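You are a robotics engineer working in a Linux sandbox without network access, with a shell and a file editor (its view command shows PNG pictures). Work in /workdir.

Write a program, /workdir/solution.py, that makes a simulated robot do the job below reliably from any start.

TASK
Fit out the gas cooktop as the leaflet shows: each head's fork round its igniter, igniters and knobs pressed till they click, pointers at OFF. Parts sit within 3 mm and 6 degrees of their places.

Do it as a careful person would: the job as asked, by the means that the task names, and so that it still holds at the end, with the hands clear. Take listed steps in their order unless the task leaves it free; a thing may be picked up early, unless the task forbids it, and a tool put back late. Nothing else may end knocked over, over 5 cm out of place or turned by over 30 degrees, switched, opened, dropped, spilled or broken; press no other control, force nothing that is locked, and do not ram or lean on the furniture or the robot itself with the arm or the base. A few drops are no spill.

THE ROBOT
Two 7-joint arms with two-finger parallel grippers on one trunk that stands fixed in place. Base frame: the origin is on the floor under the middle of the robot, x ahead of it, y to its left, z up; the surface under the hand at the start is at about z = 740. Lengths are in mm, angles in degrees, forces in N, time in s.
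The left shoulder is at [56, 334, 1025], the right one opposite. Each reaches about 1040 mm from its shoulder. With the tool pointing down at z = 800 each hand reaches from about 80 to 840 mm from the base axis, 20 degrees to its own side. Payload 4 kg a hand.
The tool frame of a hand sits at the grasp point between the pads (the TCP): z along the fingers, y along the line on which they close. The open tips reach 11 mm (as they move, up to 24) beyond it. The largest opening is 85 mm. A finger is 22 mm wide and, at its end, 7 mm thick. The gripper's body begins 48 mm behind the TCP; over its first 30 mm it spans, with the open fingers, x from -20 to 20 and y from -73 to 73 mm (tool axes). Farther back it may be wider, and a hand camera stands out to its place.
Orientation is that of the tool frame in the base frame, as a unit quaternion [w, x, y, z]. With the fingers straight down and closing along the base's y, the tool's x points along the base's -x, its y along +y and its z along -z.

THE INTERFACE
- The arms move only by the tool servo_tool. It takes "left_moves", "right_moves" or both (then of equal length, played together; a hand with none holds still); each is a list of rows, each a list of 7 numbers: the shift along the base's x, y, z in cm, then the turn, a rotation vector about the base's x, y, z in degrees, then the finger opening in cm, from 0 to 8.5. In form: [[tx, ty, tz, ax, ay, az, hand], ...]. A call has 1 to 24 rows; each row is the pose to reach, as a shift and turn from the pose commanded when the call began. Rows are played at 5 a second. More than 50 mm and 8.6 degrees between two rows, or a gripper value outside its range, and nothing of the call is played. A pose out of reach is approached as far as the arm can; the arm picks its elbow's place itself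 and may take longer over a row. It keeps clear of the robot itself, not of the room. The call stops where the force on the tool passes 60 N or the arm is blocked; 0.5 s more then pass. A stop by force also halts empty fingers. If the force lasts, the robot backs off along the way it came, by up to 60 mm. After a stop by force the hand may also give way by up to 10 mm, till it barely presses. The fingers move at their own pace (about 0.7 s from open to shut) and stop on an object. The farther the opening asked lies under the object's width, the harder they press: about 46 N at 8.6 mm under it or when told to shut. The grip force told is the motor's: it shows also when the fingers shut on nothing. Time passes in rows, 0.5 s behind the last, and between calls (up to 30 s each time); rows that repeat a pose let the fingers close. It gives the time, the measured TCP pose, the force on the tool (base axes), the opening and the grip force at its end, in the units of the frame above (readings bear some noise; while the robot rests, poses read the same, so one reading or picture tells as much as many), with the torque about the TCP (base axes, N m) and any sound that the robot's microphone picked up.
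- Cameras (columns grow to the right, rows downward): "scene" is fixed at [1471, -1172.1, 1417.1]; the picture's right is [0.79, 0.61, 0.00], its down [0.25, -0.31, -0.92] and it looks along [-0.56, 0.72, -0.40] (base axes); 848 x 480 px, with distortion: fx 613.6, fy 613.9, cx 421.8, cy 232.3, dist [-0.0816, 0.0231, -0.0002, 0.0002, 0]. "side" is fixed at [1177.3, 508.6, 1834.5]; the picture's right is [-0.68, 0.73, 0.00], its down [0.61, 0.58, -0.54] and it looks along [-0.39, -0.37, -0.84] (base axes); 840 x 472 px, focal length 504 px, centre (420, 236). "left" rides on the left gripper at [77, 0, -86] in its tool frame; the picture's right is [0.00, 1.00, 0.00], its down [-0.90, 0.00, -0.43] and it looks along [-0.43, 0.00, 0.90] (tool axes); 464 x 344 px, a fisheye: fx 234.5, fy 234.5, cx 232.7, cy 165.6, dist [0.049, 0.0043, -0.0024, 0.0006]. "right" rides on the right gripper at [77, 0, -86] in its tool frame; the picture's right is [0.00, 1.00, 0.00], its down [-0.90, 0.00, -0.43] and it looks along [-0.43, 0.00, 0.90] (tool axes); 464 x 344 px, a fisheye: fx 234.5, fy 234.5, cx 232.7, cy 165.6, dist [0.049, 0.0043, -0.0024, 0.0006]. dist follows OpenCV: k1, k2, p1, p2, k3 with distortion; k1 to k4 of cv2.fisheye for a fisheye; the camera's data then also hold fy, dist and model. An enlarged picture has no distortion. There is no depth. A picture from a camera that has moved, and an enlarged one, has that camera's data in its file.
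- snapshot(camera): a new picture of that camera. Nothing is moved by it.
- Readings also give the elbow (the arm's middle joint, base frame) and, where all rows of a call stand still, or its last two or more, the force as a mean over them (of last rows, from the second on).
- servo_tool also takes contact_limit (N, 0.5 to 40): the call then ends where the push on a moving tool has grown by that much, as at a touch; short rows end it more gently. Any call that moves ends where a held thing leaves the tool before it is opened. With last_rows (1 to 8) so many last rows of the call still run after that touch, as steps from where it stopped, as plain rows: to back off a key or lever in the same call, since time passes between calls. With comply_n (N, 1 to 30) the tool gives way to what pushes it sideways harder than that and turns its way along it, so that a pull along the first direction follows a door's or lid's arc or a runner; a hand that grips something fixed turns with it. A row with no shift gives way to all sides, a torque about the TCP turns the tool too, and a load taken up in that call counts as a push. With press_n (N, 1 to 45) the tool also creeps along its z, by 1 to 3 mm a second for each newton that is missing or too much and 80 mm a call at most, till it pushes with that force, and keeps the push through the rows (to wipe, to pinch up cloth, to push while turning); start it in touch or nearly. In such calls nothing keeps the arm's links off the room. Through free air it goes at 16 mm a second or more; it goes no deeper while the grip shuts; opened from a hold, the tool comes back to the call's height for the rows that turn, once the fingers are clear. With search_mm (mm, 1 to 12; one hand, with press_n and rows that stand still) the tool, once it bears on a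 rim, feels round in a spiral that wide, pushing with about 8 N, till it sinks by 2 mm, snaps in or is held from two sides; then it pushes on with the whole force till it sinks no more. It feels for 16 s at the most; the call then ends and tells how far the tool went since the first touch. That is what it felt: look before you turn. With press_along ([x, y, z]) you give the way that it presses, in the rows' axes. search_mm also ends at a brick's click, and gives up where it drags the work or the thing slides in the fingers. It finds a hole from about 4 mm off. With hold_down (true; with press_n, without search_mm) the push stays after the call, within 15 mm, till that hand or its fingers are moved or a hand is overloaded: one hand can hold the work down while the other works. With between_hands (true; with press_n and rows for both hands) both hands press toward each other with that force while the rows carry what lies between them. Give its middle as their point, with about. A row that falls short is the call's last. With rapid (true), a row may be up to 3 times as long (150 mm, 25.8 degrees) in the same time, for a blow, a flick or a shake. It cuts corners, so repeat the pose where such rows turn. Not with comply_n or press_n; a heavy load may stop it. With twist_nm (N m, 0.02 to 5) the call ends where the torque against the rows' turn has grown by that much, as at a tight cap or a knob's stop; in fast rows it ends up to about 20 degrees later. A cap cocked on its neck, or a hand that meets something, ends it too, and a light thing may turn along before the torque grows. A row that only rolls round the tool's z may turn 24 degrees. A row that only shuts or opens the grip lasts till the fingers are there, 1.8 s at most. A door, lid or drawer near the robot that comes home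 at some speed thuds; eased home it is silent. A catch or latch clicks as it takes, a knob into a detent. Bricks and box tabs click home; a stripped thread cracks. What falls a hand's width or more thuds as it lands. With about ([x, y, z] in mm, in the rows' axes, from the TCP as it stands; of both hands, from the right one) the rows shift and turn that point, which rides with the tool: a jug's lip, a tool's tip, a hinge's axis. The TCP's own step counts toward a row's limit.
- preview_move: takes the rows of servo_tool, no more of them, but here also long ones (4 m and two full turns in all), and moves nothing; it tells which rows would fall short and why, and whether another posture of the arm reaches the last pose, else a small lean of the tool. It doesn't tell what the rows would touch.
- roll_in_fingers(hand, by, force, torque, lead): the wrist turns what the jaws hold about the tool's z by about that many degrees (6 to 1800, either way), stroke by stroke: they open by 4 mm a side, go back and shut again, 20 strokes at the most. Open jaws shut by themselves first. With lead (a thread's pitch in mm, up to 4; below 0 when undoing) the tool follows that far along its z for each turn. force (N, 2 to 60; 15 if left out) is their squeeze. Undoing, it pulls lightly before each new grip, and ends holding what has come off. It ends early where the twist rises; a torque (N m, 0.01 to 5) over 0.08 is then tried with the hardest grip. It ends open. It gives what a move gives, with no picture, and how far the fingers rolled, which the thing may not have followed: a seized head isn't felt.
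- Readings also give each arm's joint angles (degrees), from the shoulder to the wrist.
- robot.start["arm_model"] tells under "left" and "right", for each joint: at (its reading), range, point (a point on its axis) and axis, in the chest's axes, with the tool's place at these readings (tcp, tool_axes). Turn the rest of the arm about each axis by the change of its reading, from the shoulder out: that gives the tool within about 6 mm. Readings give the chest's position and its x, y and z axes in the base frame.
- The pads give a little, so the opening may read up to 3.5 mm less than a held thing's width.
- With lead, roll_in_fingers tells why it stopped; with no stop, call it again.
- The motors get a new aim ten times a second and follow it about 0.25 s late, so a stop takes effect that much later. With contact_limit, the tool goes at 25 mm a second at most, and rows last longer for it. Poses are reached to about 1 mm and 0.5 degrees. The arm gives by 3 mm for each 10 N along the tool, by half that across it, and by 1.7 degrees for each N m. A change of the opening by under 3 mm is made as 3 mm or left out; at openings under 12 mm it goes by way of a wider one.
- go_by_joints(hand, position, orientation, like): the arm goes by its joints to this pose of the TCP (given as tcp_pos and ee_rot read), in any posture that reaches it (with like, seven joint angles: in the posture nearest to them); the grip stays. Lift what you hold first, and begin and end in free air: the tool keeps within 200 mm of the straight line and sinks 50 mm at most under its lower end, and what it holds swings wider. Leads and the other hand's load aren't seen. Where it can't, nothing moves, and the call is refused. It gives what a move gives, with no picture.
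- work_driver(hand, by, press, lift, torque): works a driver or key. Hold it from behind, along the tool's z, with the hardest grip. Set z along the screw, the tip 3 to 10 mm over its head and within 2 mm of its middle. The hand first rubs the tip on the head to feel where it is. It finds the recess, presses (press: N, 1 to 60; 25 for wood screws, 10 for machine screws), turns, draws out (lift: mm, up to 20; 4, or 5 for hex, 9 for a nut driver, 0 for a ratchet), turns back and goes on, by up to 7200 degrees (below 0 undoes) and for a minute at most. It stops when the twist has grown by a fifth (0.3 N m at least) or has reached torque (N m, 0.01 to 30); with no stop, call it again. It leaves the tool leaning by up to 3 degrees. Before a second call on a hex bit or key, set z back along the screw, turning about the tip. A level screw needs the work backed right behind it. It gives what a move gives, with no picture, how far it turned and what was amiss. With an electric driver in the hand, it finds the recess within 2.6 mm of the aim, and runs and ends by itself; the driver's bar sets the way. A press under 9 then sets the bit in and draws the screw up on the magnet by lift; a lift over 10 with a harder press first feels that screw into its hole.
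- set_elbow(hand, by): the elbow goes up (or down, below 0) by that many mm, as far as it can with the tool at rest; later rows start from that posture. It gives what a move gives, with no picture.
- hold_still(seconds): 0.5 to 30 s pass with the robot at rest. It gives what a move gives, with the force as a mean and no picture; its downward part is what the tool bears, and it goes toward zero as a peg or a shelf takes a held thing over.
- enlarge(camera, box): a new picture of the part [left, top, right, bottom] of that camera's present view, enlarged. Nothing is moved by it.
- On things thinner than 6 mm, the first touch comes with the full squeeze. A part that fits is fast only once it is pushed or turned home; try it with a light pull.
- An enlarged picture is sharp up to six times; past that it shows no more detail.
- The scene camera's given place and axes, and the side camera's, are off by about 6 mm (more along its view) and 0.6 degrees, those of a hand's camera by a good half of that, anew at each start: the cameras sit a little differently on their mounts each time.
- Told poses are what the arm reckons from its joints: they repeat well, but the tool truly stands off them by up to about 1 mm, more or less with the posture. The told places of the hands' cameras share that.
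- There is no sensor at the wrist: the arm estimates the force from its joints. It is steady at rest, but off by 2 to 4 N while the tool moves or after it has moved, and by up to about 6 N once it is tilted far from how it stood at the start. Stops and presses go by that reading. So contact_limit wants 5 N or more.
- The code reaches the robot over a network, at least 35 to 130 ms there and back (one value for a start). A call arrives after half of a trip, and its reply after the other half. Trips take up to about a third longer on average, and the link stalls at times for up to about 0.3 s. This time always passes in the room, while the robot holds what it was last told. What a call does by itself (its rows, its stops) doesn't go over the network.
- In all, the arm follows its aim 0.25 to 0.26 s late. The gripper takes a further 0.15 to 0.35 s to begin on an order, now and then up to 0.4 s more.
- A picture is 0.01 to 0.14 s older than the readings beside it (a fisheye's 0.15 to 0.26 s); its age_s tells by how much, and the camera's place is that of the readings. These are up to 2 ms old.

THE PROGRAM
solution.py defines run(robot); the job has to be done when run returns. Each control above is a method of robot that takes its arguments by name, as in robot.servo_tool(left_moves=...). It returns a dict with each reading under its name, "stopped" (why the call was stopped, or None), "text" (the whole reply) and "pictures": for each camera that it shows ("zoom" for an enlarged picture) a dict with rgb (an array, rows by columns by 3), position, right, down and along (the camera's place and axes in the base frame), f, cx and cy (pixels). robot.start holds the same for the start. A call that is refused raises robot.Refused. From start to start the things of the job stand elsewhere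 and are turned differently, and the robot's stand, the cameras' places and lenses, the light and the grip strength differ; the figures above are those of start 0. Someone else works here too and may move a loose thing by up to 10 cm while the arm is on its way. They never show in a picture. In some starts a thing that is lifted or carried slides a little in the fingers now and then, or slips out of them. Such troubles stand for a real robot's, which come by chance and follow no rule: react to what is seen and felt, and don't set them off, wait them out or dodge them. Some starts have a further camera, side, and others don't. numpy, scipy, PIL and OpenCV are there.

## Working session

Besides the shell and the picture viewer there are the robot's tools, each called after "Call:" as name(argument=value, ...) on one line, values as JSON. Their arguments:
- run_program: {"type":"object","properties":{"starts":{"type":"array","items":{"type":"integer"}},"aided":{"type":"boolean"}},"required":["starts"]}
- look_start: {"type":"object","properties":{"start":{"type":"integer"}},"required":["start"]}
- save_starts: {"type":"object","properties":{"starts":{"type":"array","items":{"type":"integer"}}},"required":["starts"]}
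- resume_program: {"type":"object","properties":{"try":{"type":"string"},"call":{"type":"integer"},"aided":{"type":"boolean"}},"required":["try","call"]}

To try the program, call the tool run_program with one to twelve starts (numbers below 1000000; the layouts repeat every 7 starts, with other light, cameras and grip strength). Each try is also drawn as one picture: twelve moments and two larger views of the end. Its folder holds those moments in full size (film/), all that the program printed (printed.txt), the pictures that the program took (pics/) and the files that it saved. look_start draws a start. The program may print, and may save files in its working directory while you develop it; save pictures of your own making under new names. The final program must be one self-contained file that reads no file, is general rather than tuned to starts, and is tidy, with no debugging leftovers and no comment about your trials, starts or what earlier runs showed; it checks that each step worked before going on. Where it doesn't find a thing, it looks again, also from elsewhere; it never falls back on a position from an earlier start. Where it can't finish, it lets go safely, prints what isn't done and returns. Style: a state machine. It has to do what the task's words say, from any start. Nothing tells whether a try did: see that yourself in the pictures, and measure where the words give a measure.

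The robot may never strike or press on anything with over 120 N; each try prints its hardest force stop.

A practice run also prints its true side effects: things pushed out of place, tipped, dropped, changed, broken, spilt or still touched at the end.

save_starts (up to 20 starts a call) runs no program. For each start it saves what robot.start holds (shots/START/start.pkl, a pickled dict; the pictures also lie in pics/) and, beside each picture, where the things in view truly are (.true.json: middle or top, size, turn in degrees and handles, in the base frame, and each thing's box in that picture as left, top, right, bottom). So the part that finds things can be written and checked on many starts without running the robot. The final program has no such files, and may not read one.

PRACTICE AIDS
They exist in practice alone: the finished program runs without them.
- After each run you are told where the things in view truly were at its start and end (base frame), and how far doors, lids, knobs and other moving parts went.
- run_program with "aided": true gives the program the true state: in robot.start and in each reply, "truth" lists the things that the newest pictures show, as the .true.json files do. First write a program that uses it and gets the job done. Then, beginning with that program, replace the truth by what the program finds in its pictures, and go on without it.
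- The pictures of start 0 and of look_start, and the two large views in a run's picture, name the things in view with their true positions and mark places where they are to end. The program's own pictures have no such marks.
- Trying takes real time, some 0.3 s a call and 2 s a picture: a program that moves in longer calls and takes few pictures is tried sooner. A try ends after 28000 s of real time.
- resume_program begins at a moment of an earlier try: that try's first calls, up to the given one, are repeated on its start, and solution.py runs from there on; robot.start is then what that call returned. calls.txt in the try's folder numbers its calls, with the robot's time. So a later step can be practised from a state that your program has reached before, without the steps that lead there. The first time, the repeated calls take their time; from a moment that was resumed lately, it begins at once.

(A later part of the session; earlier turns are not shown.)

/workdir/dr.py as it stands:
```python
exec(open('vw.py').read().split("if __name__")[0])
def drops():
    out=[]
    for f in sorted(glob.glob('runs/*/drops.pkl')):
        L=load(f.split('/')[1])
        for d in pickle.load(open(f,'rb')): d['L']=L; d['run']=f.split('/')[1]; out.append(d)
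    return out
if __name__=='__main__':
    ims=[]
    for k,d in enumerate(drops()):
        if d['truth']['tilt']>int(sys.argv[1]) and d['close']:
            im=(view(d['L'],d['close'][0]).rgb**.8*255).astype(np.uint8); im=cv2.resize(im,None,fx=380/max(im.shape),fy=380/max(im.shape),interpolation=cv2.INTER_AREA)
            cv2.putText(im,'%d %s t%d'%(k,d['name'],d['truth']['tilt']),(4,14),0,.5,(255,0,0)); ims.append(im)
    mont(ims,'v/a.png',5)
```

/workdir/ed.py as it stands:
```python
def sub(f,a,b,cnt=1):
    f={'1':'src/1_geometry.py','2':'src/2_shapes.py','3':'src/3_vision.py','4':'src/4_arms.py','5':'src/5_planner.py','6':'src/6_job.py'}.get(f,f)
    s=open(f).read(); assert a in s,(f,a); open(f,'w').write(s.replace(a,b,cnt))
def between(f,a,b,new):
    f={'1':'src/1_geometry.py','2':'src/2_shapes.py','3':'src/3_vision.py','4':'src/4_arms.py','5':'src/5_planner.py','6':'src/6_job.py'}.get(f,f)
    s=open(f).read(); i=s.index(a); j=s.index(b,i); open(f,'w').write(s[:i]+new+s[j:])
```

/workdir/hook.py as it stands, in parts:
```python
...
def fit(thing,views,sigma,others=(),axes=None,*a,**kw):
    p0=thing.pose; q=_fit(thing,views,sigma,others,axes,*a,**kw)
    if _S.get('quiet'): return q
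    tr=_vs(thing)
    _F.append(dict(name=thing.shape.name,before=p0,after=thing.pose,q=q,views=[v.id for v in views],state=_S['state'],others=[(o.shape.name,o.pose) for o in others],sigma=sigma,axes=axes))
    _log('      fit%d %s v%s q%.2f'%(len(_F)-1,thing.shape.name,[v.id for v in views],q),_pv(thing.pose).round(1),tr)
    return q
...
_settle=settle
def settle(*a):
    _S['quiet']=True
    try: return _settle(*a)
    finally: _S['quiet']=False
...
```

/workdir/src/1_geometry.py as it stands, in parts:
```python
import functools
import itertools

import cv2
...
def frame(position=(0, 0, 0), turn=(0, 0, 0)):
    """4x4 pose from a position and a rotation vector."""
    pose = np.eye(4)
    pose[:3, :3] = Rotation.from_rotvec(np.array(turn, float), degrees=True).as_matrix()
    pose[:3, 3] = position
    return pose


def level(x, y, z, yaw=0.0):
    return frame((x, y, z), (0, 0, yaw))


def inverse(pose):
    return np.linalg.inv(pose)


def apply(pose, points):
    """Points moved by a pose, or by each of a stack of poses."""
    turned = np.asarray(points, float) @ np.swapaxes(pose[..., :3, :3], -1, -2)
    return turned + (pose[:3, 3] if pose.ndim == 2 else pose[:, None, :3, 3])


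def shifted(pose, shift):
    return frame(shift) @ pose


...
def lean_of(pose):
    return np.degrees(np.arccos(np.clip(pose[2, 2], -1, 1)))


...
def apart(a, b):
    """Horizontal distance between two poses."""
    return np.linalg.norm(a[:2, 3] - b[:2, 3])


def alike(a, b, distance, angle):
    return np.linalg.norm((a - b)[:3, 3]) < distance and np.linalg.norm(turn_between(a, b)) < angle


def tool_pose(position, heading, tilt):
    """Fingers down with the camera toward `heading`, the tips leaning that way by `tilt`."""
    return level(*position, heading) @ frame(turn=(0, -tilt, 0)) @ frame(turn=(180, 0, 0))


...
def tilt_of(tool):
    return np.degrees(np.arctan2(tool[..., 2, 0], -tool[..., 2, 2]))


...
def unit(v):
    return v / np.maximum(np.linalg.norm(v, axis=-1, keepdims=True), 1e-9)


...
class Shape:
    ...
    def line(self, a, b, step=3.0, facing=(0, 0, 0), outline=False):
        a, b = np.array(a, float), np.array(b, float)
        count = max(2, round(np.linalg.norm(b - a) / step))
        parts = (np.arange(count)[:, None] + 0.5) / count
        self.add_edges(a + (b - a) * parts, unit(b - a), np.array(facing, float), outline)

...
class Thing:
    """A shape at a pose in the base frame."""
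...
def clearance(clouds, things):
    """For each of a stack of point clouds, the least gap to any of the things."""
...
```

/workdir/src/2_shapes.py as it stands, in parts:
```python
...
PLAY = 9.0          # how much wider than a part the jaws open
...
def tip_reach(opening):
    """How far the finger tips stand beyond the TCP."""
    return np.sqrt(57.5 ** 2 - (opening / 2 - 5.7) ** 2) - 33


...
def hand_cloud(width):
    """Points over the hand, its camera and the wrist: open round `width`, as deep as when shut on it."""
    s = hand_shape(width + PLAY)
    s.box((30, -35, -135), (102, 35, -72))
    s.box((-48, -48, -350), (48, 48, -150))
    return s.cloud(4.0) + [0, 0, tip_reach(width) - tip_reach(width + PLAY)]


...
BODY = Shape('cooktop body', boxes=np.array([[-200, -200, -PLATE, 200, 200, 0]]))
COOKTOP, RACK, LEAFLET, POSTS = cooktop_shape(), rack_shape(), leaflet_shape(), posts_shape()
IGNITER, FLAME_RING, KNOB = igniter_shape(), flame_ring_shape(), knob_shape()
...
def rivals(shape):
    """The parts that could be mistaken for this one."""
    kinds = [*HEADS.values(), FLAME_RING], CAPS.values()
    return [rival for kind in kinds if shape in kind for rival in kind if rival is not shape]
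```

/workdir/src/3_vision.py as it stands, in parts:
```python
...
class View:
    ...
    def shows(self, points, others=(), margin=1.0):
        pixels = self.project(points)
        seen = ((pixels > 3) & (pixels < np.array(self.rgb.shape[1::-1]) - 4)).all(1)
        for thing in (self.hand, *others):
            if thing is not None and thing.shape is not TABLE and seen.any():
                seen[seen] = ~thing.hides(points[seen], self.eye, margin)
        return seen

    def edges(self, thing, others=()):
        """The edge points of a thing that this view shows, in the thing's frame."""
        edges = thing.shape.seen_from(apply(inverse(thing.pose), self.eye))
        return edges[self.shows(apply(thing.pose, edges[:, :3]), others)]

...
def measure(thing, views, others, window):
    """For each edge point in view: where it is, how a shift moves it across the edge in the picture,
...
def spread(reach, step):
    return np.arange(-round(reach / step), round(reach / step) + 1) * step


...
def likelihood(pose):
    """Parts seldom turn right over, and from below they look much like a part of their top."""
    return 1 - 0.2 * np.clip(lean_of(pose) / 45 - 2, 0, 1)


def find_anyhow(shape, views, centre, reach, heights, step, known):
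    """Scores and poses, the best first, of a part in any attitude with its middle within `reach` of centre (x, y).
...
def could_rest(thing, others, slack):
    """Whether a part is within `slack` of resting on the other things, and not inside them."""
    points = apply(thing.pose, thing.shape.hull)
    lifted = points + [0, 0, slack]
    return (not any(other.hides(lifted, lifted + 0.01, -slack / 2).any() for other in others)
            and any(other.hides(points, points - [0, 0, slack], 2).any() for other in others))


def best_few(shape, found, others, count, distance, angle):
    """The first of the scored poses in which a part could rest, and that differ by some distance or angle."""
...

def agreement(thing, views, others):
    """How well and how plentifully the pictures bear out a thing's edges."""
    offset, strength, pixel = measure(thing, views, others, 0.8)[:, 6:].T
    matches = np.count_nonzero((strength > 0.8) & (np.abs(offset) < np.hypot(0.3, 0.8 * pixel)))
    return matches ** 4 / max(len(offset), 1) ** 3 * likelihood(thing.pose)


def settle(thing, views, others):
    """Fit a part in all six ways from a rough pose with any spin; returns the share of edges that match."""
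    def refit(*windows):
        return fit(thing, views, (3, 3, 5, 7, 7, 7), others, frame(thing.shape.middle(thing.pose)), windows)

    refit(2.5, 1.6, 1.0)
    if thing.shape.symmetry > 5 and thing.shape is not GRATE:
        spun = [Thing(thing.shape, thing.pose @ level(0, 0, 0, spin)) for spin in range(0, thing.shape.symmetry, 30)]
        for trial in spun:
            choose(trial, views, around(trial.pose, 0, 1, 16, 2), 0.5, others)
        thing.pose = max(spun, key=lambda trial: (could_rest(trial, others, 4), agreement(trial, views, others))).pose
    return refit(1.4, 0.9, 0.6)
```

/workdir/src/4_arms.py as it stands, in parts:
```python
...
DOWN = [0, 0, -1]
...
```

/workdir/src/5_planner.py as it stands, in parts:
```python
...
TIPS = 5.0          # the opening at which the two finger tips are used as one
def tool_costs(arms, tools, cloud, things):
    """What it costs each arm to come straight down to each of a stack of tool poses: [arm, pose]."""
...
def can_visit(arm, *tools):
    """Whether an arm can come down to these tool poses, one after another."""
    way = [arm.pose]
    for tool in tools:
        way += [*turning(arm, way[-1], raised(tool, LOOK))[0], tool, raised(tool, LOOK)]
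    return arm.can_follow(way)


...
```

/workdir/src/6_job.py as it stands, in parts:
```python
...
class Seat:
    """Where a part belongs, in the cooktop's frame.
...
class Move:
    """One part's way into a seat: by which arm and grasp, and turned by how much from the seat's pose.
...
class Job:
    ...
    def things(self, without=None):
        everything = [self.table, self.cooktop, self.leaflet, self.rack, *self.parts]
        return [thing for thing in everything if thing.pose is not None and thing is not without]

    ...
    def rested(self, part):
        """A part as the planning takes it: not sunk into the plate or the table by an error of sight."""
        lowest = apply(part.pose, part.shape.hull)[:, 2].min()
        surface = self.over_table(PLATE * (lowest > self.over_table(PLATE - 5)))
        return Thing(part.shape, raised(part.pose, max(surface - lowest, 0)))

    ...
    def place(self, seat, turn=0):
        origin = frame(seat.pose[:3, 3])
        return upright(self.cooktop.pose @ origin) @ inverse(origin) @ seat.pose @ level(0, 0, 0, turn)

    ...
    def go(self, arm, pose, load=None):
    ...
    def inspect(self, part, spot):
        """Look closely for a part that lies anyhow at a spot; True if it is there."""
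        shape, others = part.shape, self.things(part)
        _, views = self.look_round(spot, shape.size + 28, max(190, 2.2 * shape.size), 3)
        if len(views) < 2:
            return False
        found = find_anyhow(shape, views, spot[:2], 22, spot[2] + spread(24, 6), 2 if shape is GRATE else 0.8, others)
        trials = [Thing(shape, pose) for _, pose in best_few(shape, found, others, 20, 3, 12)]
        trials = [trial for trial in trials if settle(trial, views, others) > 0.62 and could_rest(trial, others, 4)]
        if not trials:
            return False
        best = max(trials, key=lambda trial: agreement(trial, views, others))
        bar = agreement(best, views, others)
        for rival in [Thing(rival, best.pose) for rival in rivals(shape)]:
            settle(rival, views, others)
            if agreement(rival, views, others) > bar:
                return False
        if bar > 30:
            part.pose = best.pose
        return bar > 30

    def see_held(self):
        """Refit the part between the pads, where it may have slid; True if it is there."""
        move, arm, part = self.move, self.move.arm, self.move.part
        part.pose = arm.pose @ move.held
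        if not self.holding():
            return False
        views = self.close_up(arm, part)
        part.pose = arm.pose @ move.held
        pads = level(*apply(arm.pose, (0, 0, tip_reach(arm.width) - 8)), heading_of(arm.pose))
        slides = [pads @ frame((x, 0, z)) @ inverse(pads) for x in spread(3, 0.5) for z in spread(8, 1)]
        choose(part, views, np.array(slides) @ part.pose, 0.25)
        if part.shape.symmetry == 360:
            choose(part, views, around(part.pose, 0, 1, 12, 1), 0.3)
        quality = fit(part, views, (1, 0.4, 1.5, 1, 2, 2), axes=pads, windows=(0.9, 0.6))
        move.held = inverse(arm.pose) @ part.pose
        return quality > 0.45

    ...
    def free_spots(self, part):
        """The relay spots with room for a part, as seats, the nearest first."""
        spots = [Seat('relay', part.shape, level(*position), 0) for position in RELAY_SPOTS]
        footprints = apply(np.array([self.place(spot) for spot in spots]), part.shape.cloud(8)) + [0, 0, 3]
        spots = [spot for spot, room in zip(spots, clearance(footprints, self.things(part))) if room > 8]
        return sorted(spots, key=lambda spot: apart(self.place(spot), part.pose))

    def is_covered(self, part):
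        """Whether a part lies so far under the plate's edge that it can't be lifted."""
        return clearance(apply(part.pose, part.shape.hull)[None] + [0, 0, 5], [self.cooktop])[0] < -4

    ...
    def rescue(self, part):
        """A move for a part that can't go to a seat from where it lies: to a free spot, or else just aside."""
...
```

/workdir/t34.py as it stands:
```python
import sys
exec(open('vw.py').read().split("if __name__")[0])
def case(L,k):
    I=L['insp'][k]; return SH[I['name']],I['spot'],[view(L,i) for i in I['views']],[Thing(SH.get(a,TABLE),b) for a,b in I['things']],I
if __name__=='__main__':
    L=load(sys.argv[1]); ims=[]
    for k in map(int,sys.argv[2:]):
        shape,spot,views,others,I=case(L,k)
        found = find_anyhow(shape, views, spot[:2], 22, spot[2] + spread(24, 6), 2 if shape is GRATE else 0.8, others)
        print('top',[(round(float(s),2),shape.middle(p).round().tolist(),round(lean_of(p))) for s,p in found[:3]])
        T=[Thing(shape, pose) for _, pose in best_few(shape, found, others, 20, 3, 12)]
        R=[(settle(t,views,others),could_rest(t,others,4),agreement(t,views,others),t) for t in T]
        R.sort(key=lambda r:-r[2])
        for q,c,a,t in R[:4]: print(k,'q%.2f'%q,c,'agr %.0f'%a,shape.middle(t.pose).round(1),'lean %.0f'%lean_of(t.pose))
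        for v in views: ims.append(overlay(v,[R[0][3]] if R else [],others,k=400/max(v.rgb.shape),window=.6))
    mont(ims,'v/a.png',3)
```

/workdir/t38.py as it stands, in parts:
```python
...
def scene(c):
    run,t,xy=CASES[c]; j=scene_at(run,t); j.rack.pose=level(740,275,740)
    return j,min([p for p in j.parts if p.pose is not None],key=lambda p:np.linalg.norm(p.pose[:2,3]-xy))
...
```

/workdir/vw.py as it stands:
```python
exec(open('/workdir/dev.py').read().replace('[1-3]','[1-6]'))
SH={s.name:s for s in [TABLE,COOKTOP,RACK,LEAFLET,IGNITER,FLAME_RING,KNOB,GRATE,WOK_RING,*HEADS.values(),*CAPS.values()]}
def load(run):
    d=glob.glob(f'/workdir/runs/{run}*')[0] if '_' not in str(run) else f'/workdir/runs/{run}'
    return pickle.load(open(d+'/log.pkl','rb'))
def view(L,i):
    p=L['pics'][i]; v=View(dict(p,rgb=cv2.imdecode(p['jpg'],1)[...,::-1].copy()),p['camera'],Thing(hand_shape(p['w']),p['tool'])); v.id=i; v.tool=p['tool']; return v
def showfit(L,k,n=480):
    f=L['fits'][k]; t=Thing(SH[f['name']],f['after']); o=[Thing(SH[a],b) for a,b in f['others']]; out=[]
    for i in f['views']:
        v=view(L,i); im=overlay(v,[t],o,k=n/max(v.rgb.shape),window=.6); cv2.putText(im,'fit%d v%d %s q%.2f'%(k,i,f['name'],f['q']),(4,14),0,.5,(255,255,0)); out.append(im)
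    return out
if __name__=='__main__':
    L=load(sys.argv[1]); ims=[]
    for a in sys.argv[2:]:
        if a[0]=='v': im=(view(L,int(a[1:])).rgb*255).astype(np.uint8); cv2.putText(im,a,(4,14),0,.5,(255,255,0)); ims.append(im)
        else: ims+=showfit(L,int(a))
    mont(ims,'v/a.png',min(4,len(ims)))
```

```bash
cd /workdir && cat > p.py <<'E'
from ed import *
between('5','def plan_righting','def plan_views','''class Holds:
    """The ways to take a part that lies anyhow: tool poses in its frame, each with some spins about its axis."""

    def __init__(self, part, arms, things):
        self.part, self.arms, self.things, self.cloud = part, arms, things, hand_cloud(part.shape.width)
        self.lean = lean_of(part.pose)
        slope = part.pose[2 if 3 < self.lean < 170 else 1]
        self.downhill = np.degrees(np.arctan2(-slope[1], -slope[0]))
        self.poses = np.array([level(0, 0, z, self.downhill + turn) @ tool_pose((0, 0, 0), 0, tilt)
                               @ frame((across, 0, depth - tip_reach(part.shape.width)))
                               for turn in (0, 180) for z in part.shape.bands for tilt in range(-180, 180, 10)
                               for across, depth in ((0, 8), (0, 4), (-7, 3.5), (7, 3.5))])
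        self.spins = [level(0, 0, 0, spin) for spin in (spread(24, 8) if 25 < self.lean < 155 else range(0, 360, 20))]

    def sound(self, pose, wanted, spin):
        """Those of the wanted holds in which the hand is tilted within bounds and clear of the part."""
        tools = pose @ spin @ self.poses
        sound = wanted & (np.abs(tilt_of(tools) - 23) < 60)
        sound[sound] = clearance(apply(tools[sound], self.cloud), [Thing(self.part.shape, pose)]) > 1.2
        return sound

    def costs(self, poses, wanted=True, spin=np.eye(4)):
        """[pose, arm, hold] for poses of the part that differ only in their place and their turn about the vertical."""
        sound, costs = self.sound(poses[0], wanted, spin), np.full((len(poses), len(self.arms), len(self.poses)), np.inf)
        for row, pose in zip(costs, poses):
            row[:, sound] = tool_costs(self.arms, pose @ spin @ self.poses[sound], self.cloud, self.things)
        return costs

    def as_it_lies(self):
        return np.vstack([spin @ self.poses[self.sound(self.part.pose, True, spin)] for spin in self.spins])


def plan_righting(holds, spots):
    """How to stand a fallen part up on one of the spots, or else lay it so that this can be done next.

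    Returns the cost, the arm, the grasp and the pose in which the part is let go; None if there is no way."""
    part, arms, grasps, shape = holds.part, holds.arms, holds.poses, holds.part.shape

    def set_down(lean):
        attitude = frame(turn=(0, lean, 0)) @ level(0, 0, 0, -holds.downhill)
        attitude = shifted(attitude, -np.r_[shape.middle(attitude)[:2], apply(attitude, shape.hull)[:, 2].min()])
        return [spot @ level(0, 0, 0, yaw) @ attitude for spot in spots for yaw in range(0, 360, 30)]

    def standing(wanted):
        return np.vstack([holds.costs(set_down(lean), wanted) + lean / 12 for lean in leans])

    def first_possible(total, ends):
        """The cheapest choice that stands a rehearsal."""
        while np.isfinite(total.min()):
            end, arm, grasp = np.unravel_index(total.argmin(), total.shape)
            spin = holds.spins[picks[:, arm, grasp].argmin()]
            tools = part.pose @ spin @ grasps[grasp], ends[end] @ grasps[grasp]
            if can_visit(arms[arm], *tools):
                return total.min(), arms[arm], spin @ grasps[grasp], ends[end] @ inverse(spin)
            parallel = (grasps[:, :3, :3] * grasps[grasp, :3, :3]).sum((1, 2)) > 2.99
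            total[end if can_visit(arms[arm], tools[0]) else slice(None), arm, parallel] = np.inf

    leans = shape.leans if holds.lean > 25 else [0]
    picks = np.vstack([holds.costs([part.pose], spin=spin) for spin in holds.spins])
    pick = picks.min(0)
    plan = first_possible(pick + standing(np.isfinite(pick).any(0)), [pose for lean in leans for pose in set_down(lean)])
    if plan or holds.lean < 25 or not np.isfinite(pick.min()):
        return plan
    ends = set_down(90)
    lying = holds.costs(ends)
    onward = (lying + standing(np.isfinite(lying).any((0, 1))).min(0)).min((1, 2))
    onward[[apart(end, part.pose) < 30 and end[:3, 2] @ part.pose[:3, 2] > 0.9 for end in ends]] = np.inf
    return first_possible(pick + lying + onward[:, None, None], ends)


def ways_out(part, grasps, arms, things):
    """Strokes of the finger tips that, made once or else several times, bring a part to where it can be taken."""
    hull, middle = apply(part.pose, part.shape.hull) + [0, 0, 3], part.shape.middle(part.pose)
    tools, cloud = part.pose @ grasps[::1 + len(grasps) // 150], hand_cloud(part.shape.width)
    shifts = strokes = np.array([level(0, 0, 0, yaw)[:3, 0] * far for far in (20, 45) for yaw in range(0, 360, 15)])
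    if part.shape is IGNITER and lean_of(part.pose) > 45:
        along = unit(part.pose[:3, 2] * [1, 1, 0])
        steps = np.array([*itertools.product((0, -12, 12, -24, 24, -40, 40), (0, -6, 6, -12, 12))][1:])
        axes = np.array([along, np.cross(along, DOWN)])
        shifts, strokes = steps @ axes, steps * [1, 2] @ axes       # what rolls goes half as far as the tips
    cooktop = next(thing for thing in things if thing.shape is COOKTOP)
    below = hull[:, 2].max() < cooktop.pose[2, 3]
    walls = [Thing(BODY, thing.pose) if thing is cooktop and below else thing for thing in things]
    least = [min(clearance(hull[None], [wall])[0], 0) - 3 for wall in walls]
    for count in range(1, 6):
        for share, (wall, gap) in itertools.product((0.67, 0.33, 0), zip(walls, least)):
            free = clearance(hull + shifts[:, None] * (count - share), [wall]) >= gap
            free &= below | (np.abs(apply(inverse(cooktop.pose), middle + shifts * count)).max(1) < 205)
            shifts, strokes = shifts[free], strokes[free]
            if not len(shifts):
                return
        bare = clearance(hull + shifts[:, None] * count, [cooktop]) > (1 if below else -4)
        costs = np.array([tool_costs(arms, shifted(tools, shift * count), cloud, things).min() if wanted else np.inf
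                          for shift, wanted in zip(shifts, bare)]) + np.linalg.norm(strokes, axis=1) / 20
        yield from strokes[np.argsort(costs)[:np.isfinite(costs).sum()]]


def plan_drag(part, grasps, arms, things):
    """How to draw a part toward room for one of its grasps: the cost, the arm, its pose and its stroke, or None."""
    hull, middle = apply(part.pose, part.shape.hull), part.shape.middle(part.pose)
    tops = hull[hull[:, 2] > hull[:, 2].max() - 2.5]
    tops = tops[::1 + len(tops) // 12]
    tops = np.vstack([tops + 3 * unit((middle - tops) * [1, 1, 0]), [*middle[:2], hull[:, 2].max()]])
    ways, cloud = [(0, -8), (0, 0), (0, 8), (15, 10), (30, 10)], hand_cloud(TIPS - PLAY)
    tools = np.array([tool_pose(top, heading, tilt) @ frame((across, 0, -tip_reach(TIPS)))
                      for top in tops for heading in range(-105, 106, 15) for tilt, across in ways])
    at_start = tool_costs(arms, tools, cloud, things) + tilt_of(tools) / 5
    for stroke in ways_out(part, grasps, arms, things) if np.isfinite(at_start.min()) else []:
        costs = at_start + tool_costs(arms, shifted(tools, stroke), cloud, things)
        for arm, tool in zip(*np.unravel_index(np.argsort(costs, None)[:5], costs.shape)):
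            if np.isfinite(costs[arm, tool]) and can_visit(arms[arm], tools[tool]):
                return costs[arm, tool], arms[arm], tools[tool], stroke


''')
between('6','    def rescue(self','    # ------------------------------------------------------------ states','''    def rescue(self, part):
        """A move for a part that can't go to a seat from where it lies: to a free spot, or else just aside."""
        others, spots = self.things(part), [self.place(spot) for spot in self.free_spots(part)[:7]]
        grasps = self.grasps[part.shape].poses[np.isfinite(self.grasps[part.shape].own)]
        if part.shape.bands:
            holds = Holds(self.rested(part), self.arms, others)
            grasps = holds.as_it_lies() if holds.lean > 25 else grasps
            plan = spots and not self.is_covered(part) and plan_righting(holds, spots)
            if plan:
                cost, arm, grasp, end = plan
                return Move(cost, part, Seat('relay', part.shape, inverse(self.cooktop.pose) @ end, 0), arm, grasp)
        plan = plan_drag(self.rested(part), grasps, self.arms, others)
        if plan:
            cost, arm, tool, stroke = plan
            return Move(cost, part, None, arm, inverse(part.pose) @ tool, stroke=stroke)

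''')
E
python3 p.py; sed -i "s/    run,t,xy=CASES\[c\]; j=scene_at(run,t); j.rack.pose=level(740,275,740)/&\n    if c=='C': [setattr(p,'pose',None) for p in j.parts if p.pose is not None and lean_of(p.pose)>45]/" t38.py; python3 t38.py C F H I & python3 t24.py 34; wait
```

```text
34 igniter [741. 207. 747.] axis [-0.89 -0.45  0.  ]
   STUCK
C flame ring [677. 224. 746.] axis [-0.   -0.01  1.  ] near [('cooktop', [657.0, -14.0]), ('rack', [740.0, 275.0]), ('medium cap', [632.0, 285.0])]
   STUCK
F igniter [674. 212. 746.] axis [ 0.47 -0.88  0.07] near [('cooktop', [666.0, -10.0]), ('rack', [740.0, 275.0]), ('igniter', [741.0, 275.0]), ('medium cap', [629.0, 281.0])]
   drag left cost 5.4 h-90 t-0 [ 5. 16.  0.] 5s
   drag left cost 1.4 h0 t-0 [-6. 11.  0.] 4s
   relay left cost 8.1 pick h-62 t14 -> h-30 t10 lean 90 at [590. 438. 746.] 11s
   relay left cost 3.2 pick h-30 t-30 -> h-60 t60 lean 0 at [728. -65. 786.] 3s
H igniter [790. 316. 745.] axis [ 0.84 -0.54  0.01] near [('cooktop', [677.0, -7.0]), ('rack', [740.0, 275.0]), ('knob', [806.0, 337.0])]
   STUCK
I knob [710. 236. 758.] axis [-0.73  0.68  0.02] near [('cooktop', [689.0, -12.0]), ('rack', [740.0, 275.0])]
   drag left cost 0.0 h-15 t-0 [-43.  12.   0.] 13s
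   relay left cost 10.1 pick h-43 t49 -> h-1 t-15 lean 25 at [640. 319. 746.] 2s
```

```bash
cd /workdir && cat > p.py <<'E'
from ed import *
between('5','def ways_out','def plan_drag','''def ways_out(part, grasps, arms, things):
    """The first legs of ways along which a part could slide to where it can be taken, the nearest first."""
    hull, middle = apply(part.pose, part.shape.hull) + [0, 0, 3], part.shape.middle(part.pose)
    tools, cloud = part.pose @ grasps[::1 + len(grasps) // 150], hand_cloud(part.shape.width)
    cooktop = next(thing for thing in things if thing.shape is COOKTOP)
    below = hull[:, 2].max() < cooktop.pose[2, 3]
    cells = np.array([*itertools.product(spread(176, 4), spread(176, 4), [0])])
    if not below:
        cells = cells[np.abs(apply(inverse(cooktop.pose), middle + cells)).max(1) < 205]
    for thing in things:
        wall, points = [Thing(BODY, thing.pose) if thing is cooktop and below else thing], hull[::1 + len(hull) // 100]
        cells = cells[clearance(points + cells[:, None], wall) >= min(clearance(points[None], wall)[0], 0) - 3]
    free, queue = set(map(tuple, cells)), [(0, [(0, 0, 0)])]
    while queue:
        length, way = heapq.heappop(queue)
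        end = np.array(way[-1])
        if (length > 8 and not (end % 12).any() and clearance(hull[None] + end, [cooktop])[0] > (1 if below else -4)
                and tool_costs(arms, shifted(tools, end), cloud, things).min() < 9):
            yield from (np.array(way[:count][-1]) for count in (13, 7, 4))
        for step in itertools.product((-4, 0, 4), (-4, 0, 4), [0]):
            if tuple(end + step) in free:
                free.remove(tuple(end + step))
                heapq.heappush(queue, (length + np.linalg.norm(step), way + [tuple(end + step)]))


def stroke_for(part, shift):
    """How the finger tips must go to shift a part: an igniter on its side rolls, half as far as they go."""
    if part.shape is not IGNITER or lean_of(part.pose) < 45:
        return shift * 1.2
    across = unit(np.cross(part.pose[:3, 2], DOWN))
    shift = shift * min(1.2, 12 / max(abs(shift @ across), 1))
    return shift + across * (shift @ across)


''')
sub('5','''    for stroke in ways_out(part, grasps, arms, things) if np.isfinite(at_start.min()) else []:
''','''    for shift in itertools.islice(ways_out(part, grasps, arms, things), 45 if np.isfinite(at_start.min()) else 0):
        stroke = stroke_for(part, shift)
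''')
sub('1','import itertools\n','import heapq\nimport itertools\n')
E
python3 p.py; python3 t38.py C F I & python3 t24.py 34; cat > t33.py <<'E'
import sys; sys.argv=sys.argv[:1]
from t38 import *
j,part=scene('H'); things=j.things(part); arms=j.arms; part=j.rested(part)
hull, middle = apply(part.pose, part.shape.hull), part.shape.middle(part.pose)
tops = hull[hull[:, 2] > hull[:, 2].max() - 2.5]
tops = tops[::1 + len(tops) // 12]
tops = np.vstack([tops + 3 * unit((middle - tops) * [1, 1, 0]), [*middle[:2], hull[:, 2].max()]]); print(tops.round())
ways, cloud = [(0, -8), (0, 0), (0, 8), (15, 10), (30, 10)], hand_cloud(TIPS - PLAY)
tools = np.array([tool_pose(top, heading, tilt) @ frame((across, 0, -tip_reach(TIPS))) for top in tops for heading in range(-105, 106, 15) for tilt, across in ways])
c=tool_costs(arms,tools,cloud,things); print(np.isfinite(c).sum(1),c.min(1))
for t in things:
    c=tool_costs(arms,tools,cloud,[t]); print(t.shape.name,np.isfinite(c).sum(1)[0],end='; ')
E
python3 t33.py; wait
```

```text
C flame ring [677. 224. 746.] axis [-0.   -0.01  1.  ] near [('cooktop', [657.0, -14.0]), ('rack', [740.0, 275.0]), ('medium cap', [632.0, 285.0])]
   drag left cost 0.0 h-15 t0 [-58.   0.   0.] 3s
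   drag left cost 0.0 h-15 t0 [-43.  29.   0.] 2s
   flame ring left cost 3.8 pick h-110 t9 -> h-42 t10 lean 0 at [ 579. -117.  799.] 0s
34 igniter [741. 207. 747.] axis [-0.89 -0.45  0.  ]
   drag left cost 6.8 h-90 t-0 [-23.  15.   0.] 7s
F igniter [674. 212. 746.] axis [ 0.47 -0.88  0.07] near [('cooktop', [666.0, -10.0]), ('rack', [740.0, 275.0]), ('igniter', [741.0, 275.0]), ('medium cap', [629.0, 281.0])]
   drag left cost 6.3 h-90 t-0 [ 6. 18.  0.] 4s
   drag left cost 3.7 h-90 t-0 [-19.  17.   0.] 4s
   drag left cost 6.3 h-90 t-0 [ 6. 18.  0.] 4s
   drag left cost 1.4 h-60 t0 [-23.  15.   0.] 5s
   drag left cost 0.6 h-45 t-0 [-17.  18.   0.] 6s
   drag left cost 0.0 h-15 t0 [-14.  20.   0.] 4s
   relay left cost 7.6 pick h-62 t24 -> h-30 t20 lean 90 at [590. 438. 746.] 12s
   relay left cost 3.2 pick h-30 t-30 -> h-60 t60 lean 0 at [728. -65. 786.] 3s
   relay left cost 10.5 pick h27 t-20 -> h59 t-20 lean 90 at [690. 151. 791.] 16s
I knob [710. 236. 758.] axis [-0.73  0.68  0.02] near [('cooktop', [689.0, -12.0]), ('rack', [740.0, 275.0])]
   drag left cost 0.0 h-15 t-0 [-58.   0.   0.] 14s
   relay left cost 4.7 pick h-121 t-30 -> h-61 t60 lean 0 at [751. -69. 785.] 4s
   relay left cost 8.2 pick h-43 t39 -> h29 t-25 lean 25 at [640. 321. 746.] 4s
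[[786. 322. 750.]
 [783. 318. 750.]
 [797. 312. 750.]
 [798. 315. 750.]
 [795. 310. 750.]
 [785. 320. 751.]
 [790. 316. 751.]]
[0 0] [inf inf]
table 145; cooktop 145; leaflet 145; rack 141; igniter 145; igniter 145; large head 145; medium head 145; small head 145; flame ring 145; large cap 145; medium cap 145; small cap 145; knob 145; knob 145; knob 0; grate 145; grate 145; grate 145; wok ring 145; 
```

```bash
cd /workdir && cat > t35.py <<'E'
import sys; sys.argv=['x']
from t34 import *
R=[]
for run in sorted(glob.glob('runs/019*')):
    L=load(run[5:]); last=None
    for k,I in enumerate(L['insp']):
        if I['pose'] is None: continue
        if last is not None and alike(last,I['pose'],3,360): continue
        last=I['pose']
        shape,spot,views,others,I=case(L,k); t=Thing(shape,I['pose'])
        rows=measure(t,views,others,.8); off,st,px=rows[:,6:].T; m=(st>.8)&(np.abs(off)<np.hypot(.3,.8*px))
        n=unit(rows[:,3:5]); D=np.array([level(0,0,0,a)[:2,0] for a in range(0,180,15)]); w=(n@D.T)**4
        R.append(((m@w/w.sum(0)).min(),'%s %d:%s l%.0f q%.2f m%d'%(run[-2:],k,shape.name,lean_of(t.pose),m.mean(),m.sum())))
for r in sorted(R)[:16]: print('%.2f'%r[0],r[1])
E
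python3 t35.py
```

```text
0.06 36 25:medium head l104 q0.68 m219
0.10 36 24:medium head l105 q0.65 m373
0.19 38 33:flame ring l99 q0.69 m321
0.54 38 44:flame ring l167 q0.63 m453
0.58 38 49:medium cap l4 q0.66 m243
0.58 37 1:igniter l86 q0.71 m257
0.64 35 3:igniter l85 q0.70 m320
0.65 39 1:igniter l89 q0.73 m356
0.65 38 56:small cap l1 q0.68 m255
0.65 38 57:knob l0 q0.80 m295
0.66 33 21:igniter l89 q0.72 m354
0.67 38 37:medium cap l0 q0.74 m339
0.68 35 45:wok ring l1 q0.82 m623
0.68 35 41:knob l175 q0.76 m177
0.70 36 47:knob l2 q0.81 m237
0.71 37 37:large cap l67 q0.76 m497
```

```bash
cd /workdir && cat > p.py <<'E'
from ed import *
sub('5','grasps[::1 + len(grasps) // 150]','grasps[::1 + len(grasps) // 250]')
sub('5','cloud, things).min() < 9):','cloud, things).min() < 14):')
between('3','def agreement','def settle','''def matching(thing, views, others):
    """For each edge point in view, whether the pictures have an edge there, and the level direction across it."""
    rows = measure(thing, views, others, 0.8)
    offset, strength, pixel = rows[:, 6:].T
    return (strength > 0.8) & (np.abs(offset) < np.hypot(0.3, 0.8 * pixel)), unit(rows[:, 3:5])


def agreement(thing, views, others):
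    """How well and how plentifully the pictures bear out a thing's edges."""
    matches, _ = matching(thing, views, others)
    return matches.sum() ** 4 / max(len(matches), 1) ** 3 * likelihood(thing.pose)


def convincing(thing, views, others):
    """Whether enough of a thing's edges show, in every direction and not just along some straight line."""
    matches, across = matching(thing, views, others)
    weights = (across @ np.transpose([level(0, 0, 0, yaw)[:2, 0] for yaw in range(0, 180, 15)])) ** 4
    return matches.sum() > 90 and matches.mean() > 0.6 and (matches @ weights > 0.4 * weights.sum(0)).all()


''')
sub('3','''    """Fit a part in all six ways from a rough pose with any spin; returns the share of edges that match."""
    def refit(*windows):
        return fit(''','''    """Fit a part in all six ways from a rough pose with any spin."""
    def refit(*windows):
        fit(''')
sub('3','    return refit(1.4, 0.9, 0.6)','    refit(1.4, 0.9, 0.6)\n    return thing')
between('6','        trials = [Thing(shape, pose) for _, pose in best_few(shape, found, others, 20','    def see_held','''        trials = [settle(Thing(shape, pose), views, others) for _, pose in best_few(shape, found, others, 20, 3, 12)]
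        trials = [trial for trial in trials if could_rest(trial, others, 4) and convincing(trial, views, others)]
        if not trials:
            return False
        best = max(trials, key=lambda trial: agreement(trial, views, others))
        kin = [best] + [settle(Thing(rival, best.pose), views, others) for rival in rivals(shape)]
        if max(kin, key=lambda trial: agreement(trial, views, others)) is best:
            part.pose = best.pose
        return part.pose is not None

''')
E
python3 p.py; cat > t39.py <<'E'
import sys; A=sys.argv[1:]; sys.argv=['x']
from t34 import *
import time
# run, hunt views, insp index for things, true middle
C=[('36',(54,55),1,(659,202,803)),('35',(37,38),3,None),('33',(138,139),21,None),('33',(158,159),23,None),('35',(92,93),9,None),('36',(133,134),23,None),('37',(47,48),1,None),
('36',(165,166),24,(537,46,792)),('40',(107,108),2,None),('38',(327,328),55,None),('38',(190,191),44,None),('38',(63,64),12,None),('37',(123,124),33,None)]
def ranks(n):
    run,hv,k,true=C[n]; L=load('019_start'+run); shape,spot,_,others,I=case(L,k)
    others=[o for o in others if o.shape is not RACK]+[Thing(RACK,level(740,275,740))]
    true=np.array(true if true else shape.middle(I['pose'])); views=[view(L,i) for i in hv]; spot=true+[40,-30,0]; found=[]; t0=time.time()
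    for shift in itertools.product(spread(80,80),repeat=2):
        tile=find_anyhow(shape,views,spot[:2]+shift,40,740+np.arange(5,115,9),1.25,others); found+=best_few(shape,tile,others,3,25,180)
    found.sort(key=lambda f:-f[0]); F=best_few(shape,found,others,8,25,180)
    print(n,run,shape.name,true.round(),[int(v.shows(true[None])[0]) for v in views],' '.join(('*%.1f*' if np.linalg.norm((shape.middle(p)-true)[:2])<20 else '%.1f')%s for s,p in F),'| top',shape.middle(F[0][1]).round(),'%.0fs'%(time.time()-t0),flush=True)
if __name__=='__main__':
    for n in map(int,A): ranks(n)
E
python3 t39.py 0 1 2 3 4 5 6 & python3 t39.py 7 8 9 10 11 12; wait
```

```text
0 36 igniter [659 202 803] [1, 1] 4.9 4.7 3.4 3.0 2.7 2.7 2.3 2.2 | top [695. 276. 745.] 23s
7 36 medium head [537  46 792] [1, 1] *5.6* 4.1 3.6 3.5 3.4 3.2 3.0 2.9 | top [535.  49. 790.] 42s
1 35 igniter [471.  98. 793.] [1, 1] 4.0 3.8 3.5 3.4 2.9 *2.8* 2.7 2.6 | top [429. -52. 781.] 25s
2 33 igniter [697. 313. 745.] [1, 1] *6.5* 6.1 5.1 4.4 3.6 3.6 3.5 3.0 | top [697. 314. 745.] 21s
8 40 large cap [ 527. -243.  772.] [1, 1] 9.2 *8.2* 7.4 7.4 6.1 6.0 5.4 5.0 | top [ 455. -170.  772.] 33s
3 33 igniter [727. 170. 791.] [1, 1] 3.3 3.2 3.0 2.8 2.8 2.6 2.5 2.5 | top [880. 204. 745.] 15s
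9 38 small cap [571. 298. 746.] [1, 1] *12.0* 5.9 5.6 5.5 5.5 5.4 5.2 4.7 | top [571. 298. 745.] 22s
4 35 igniter [736. 240. 745.] [1, 1] 5.4 5.3 *5.2* 3.9 3.8 *3.7* 3.4 3.3 | top [694. 275. 745.] 18s
5 36 igniter [728. 210. 791.] [1, 1] 5.8 5.6 4.3 3.4 3.4 3.2 *3.0* 2.8 | top [697. 275. 745.] 20s
10 38 flame ring [638. 289. 753.] [1, 1] *16.8* *13.5* 6.9 6.2 6.2 5.0 4.8 4.7 | top [637. 289. 754.] 25s
6 37 igniter [674. 213. 746.] [1, 1] 5.0 *4.7* 4.5 3.9 3.3 3.1 3.1 2.9 | top [783. 277. 763.] 26s
11 38 igniter [790. 316. 745.] [1, 1] 5.7 5.3 *4.6* 3.6 3.3 3.0 2.9 2.4 | top [784. 275. 745.] 28s
12 37 igniter [744. 312. 747.] [0, 1] 3.9 3.9 3.9 2.5 2.5 2.5 2.4 2.2 | top [810. 267. 745.] 23s
```

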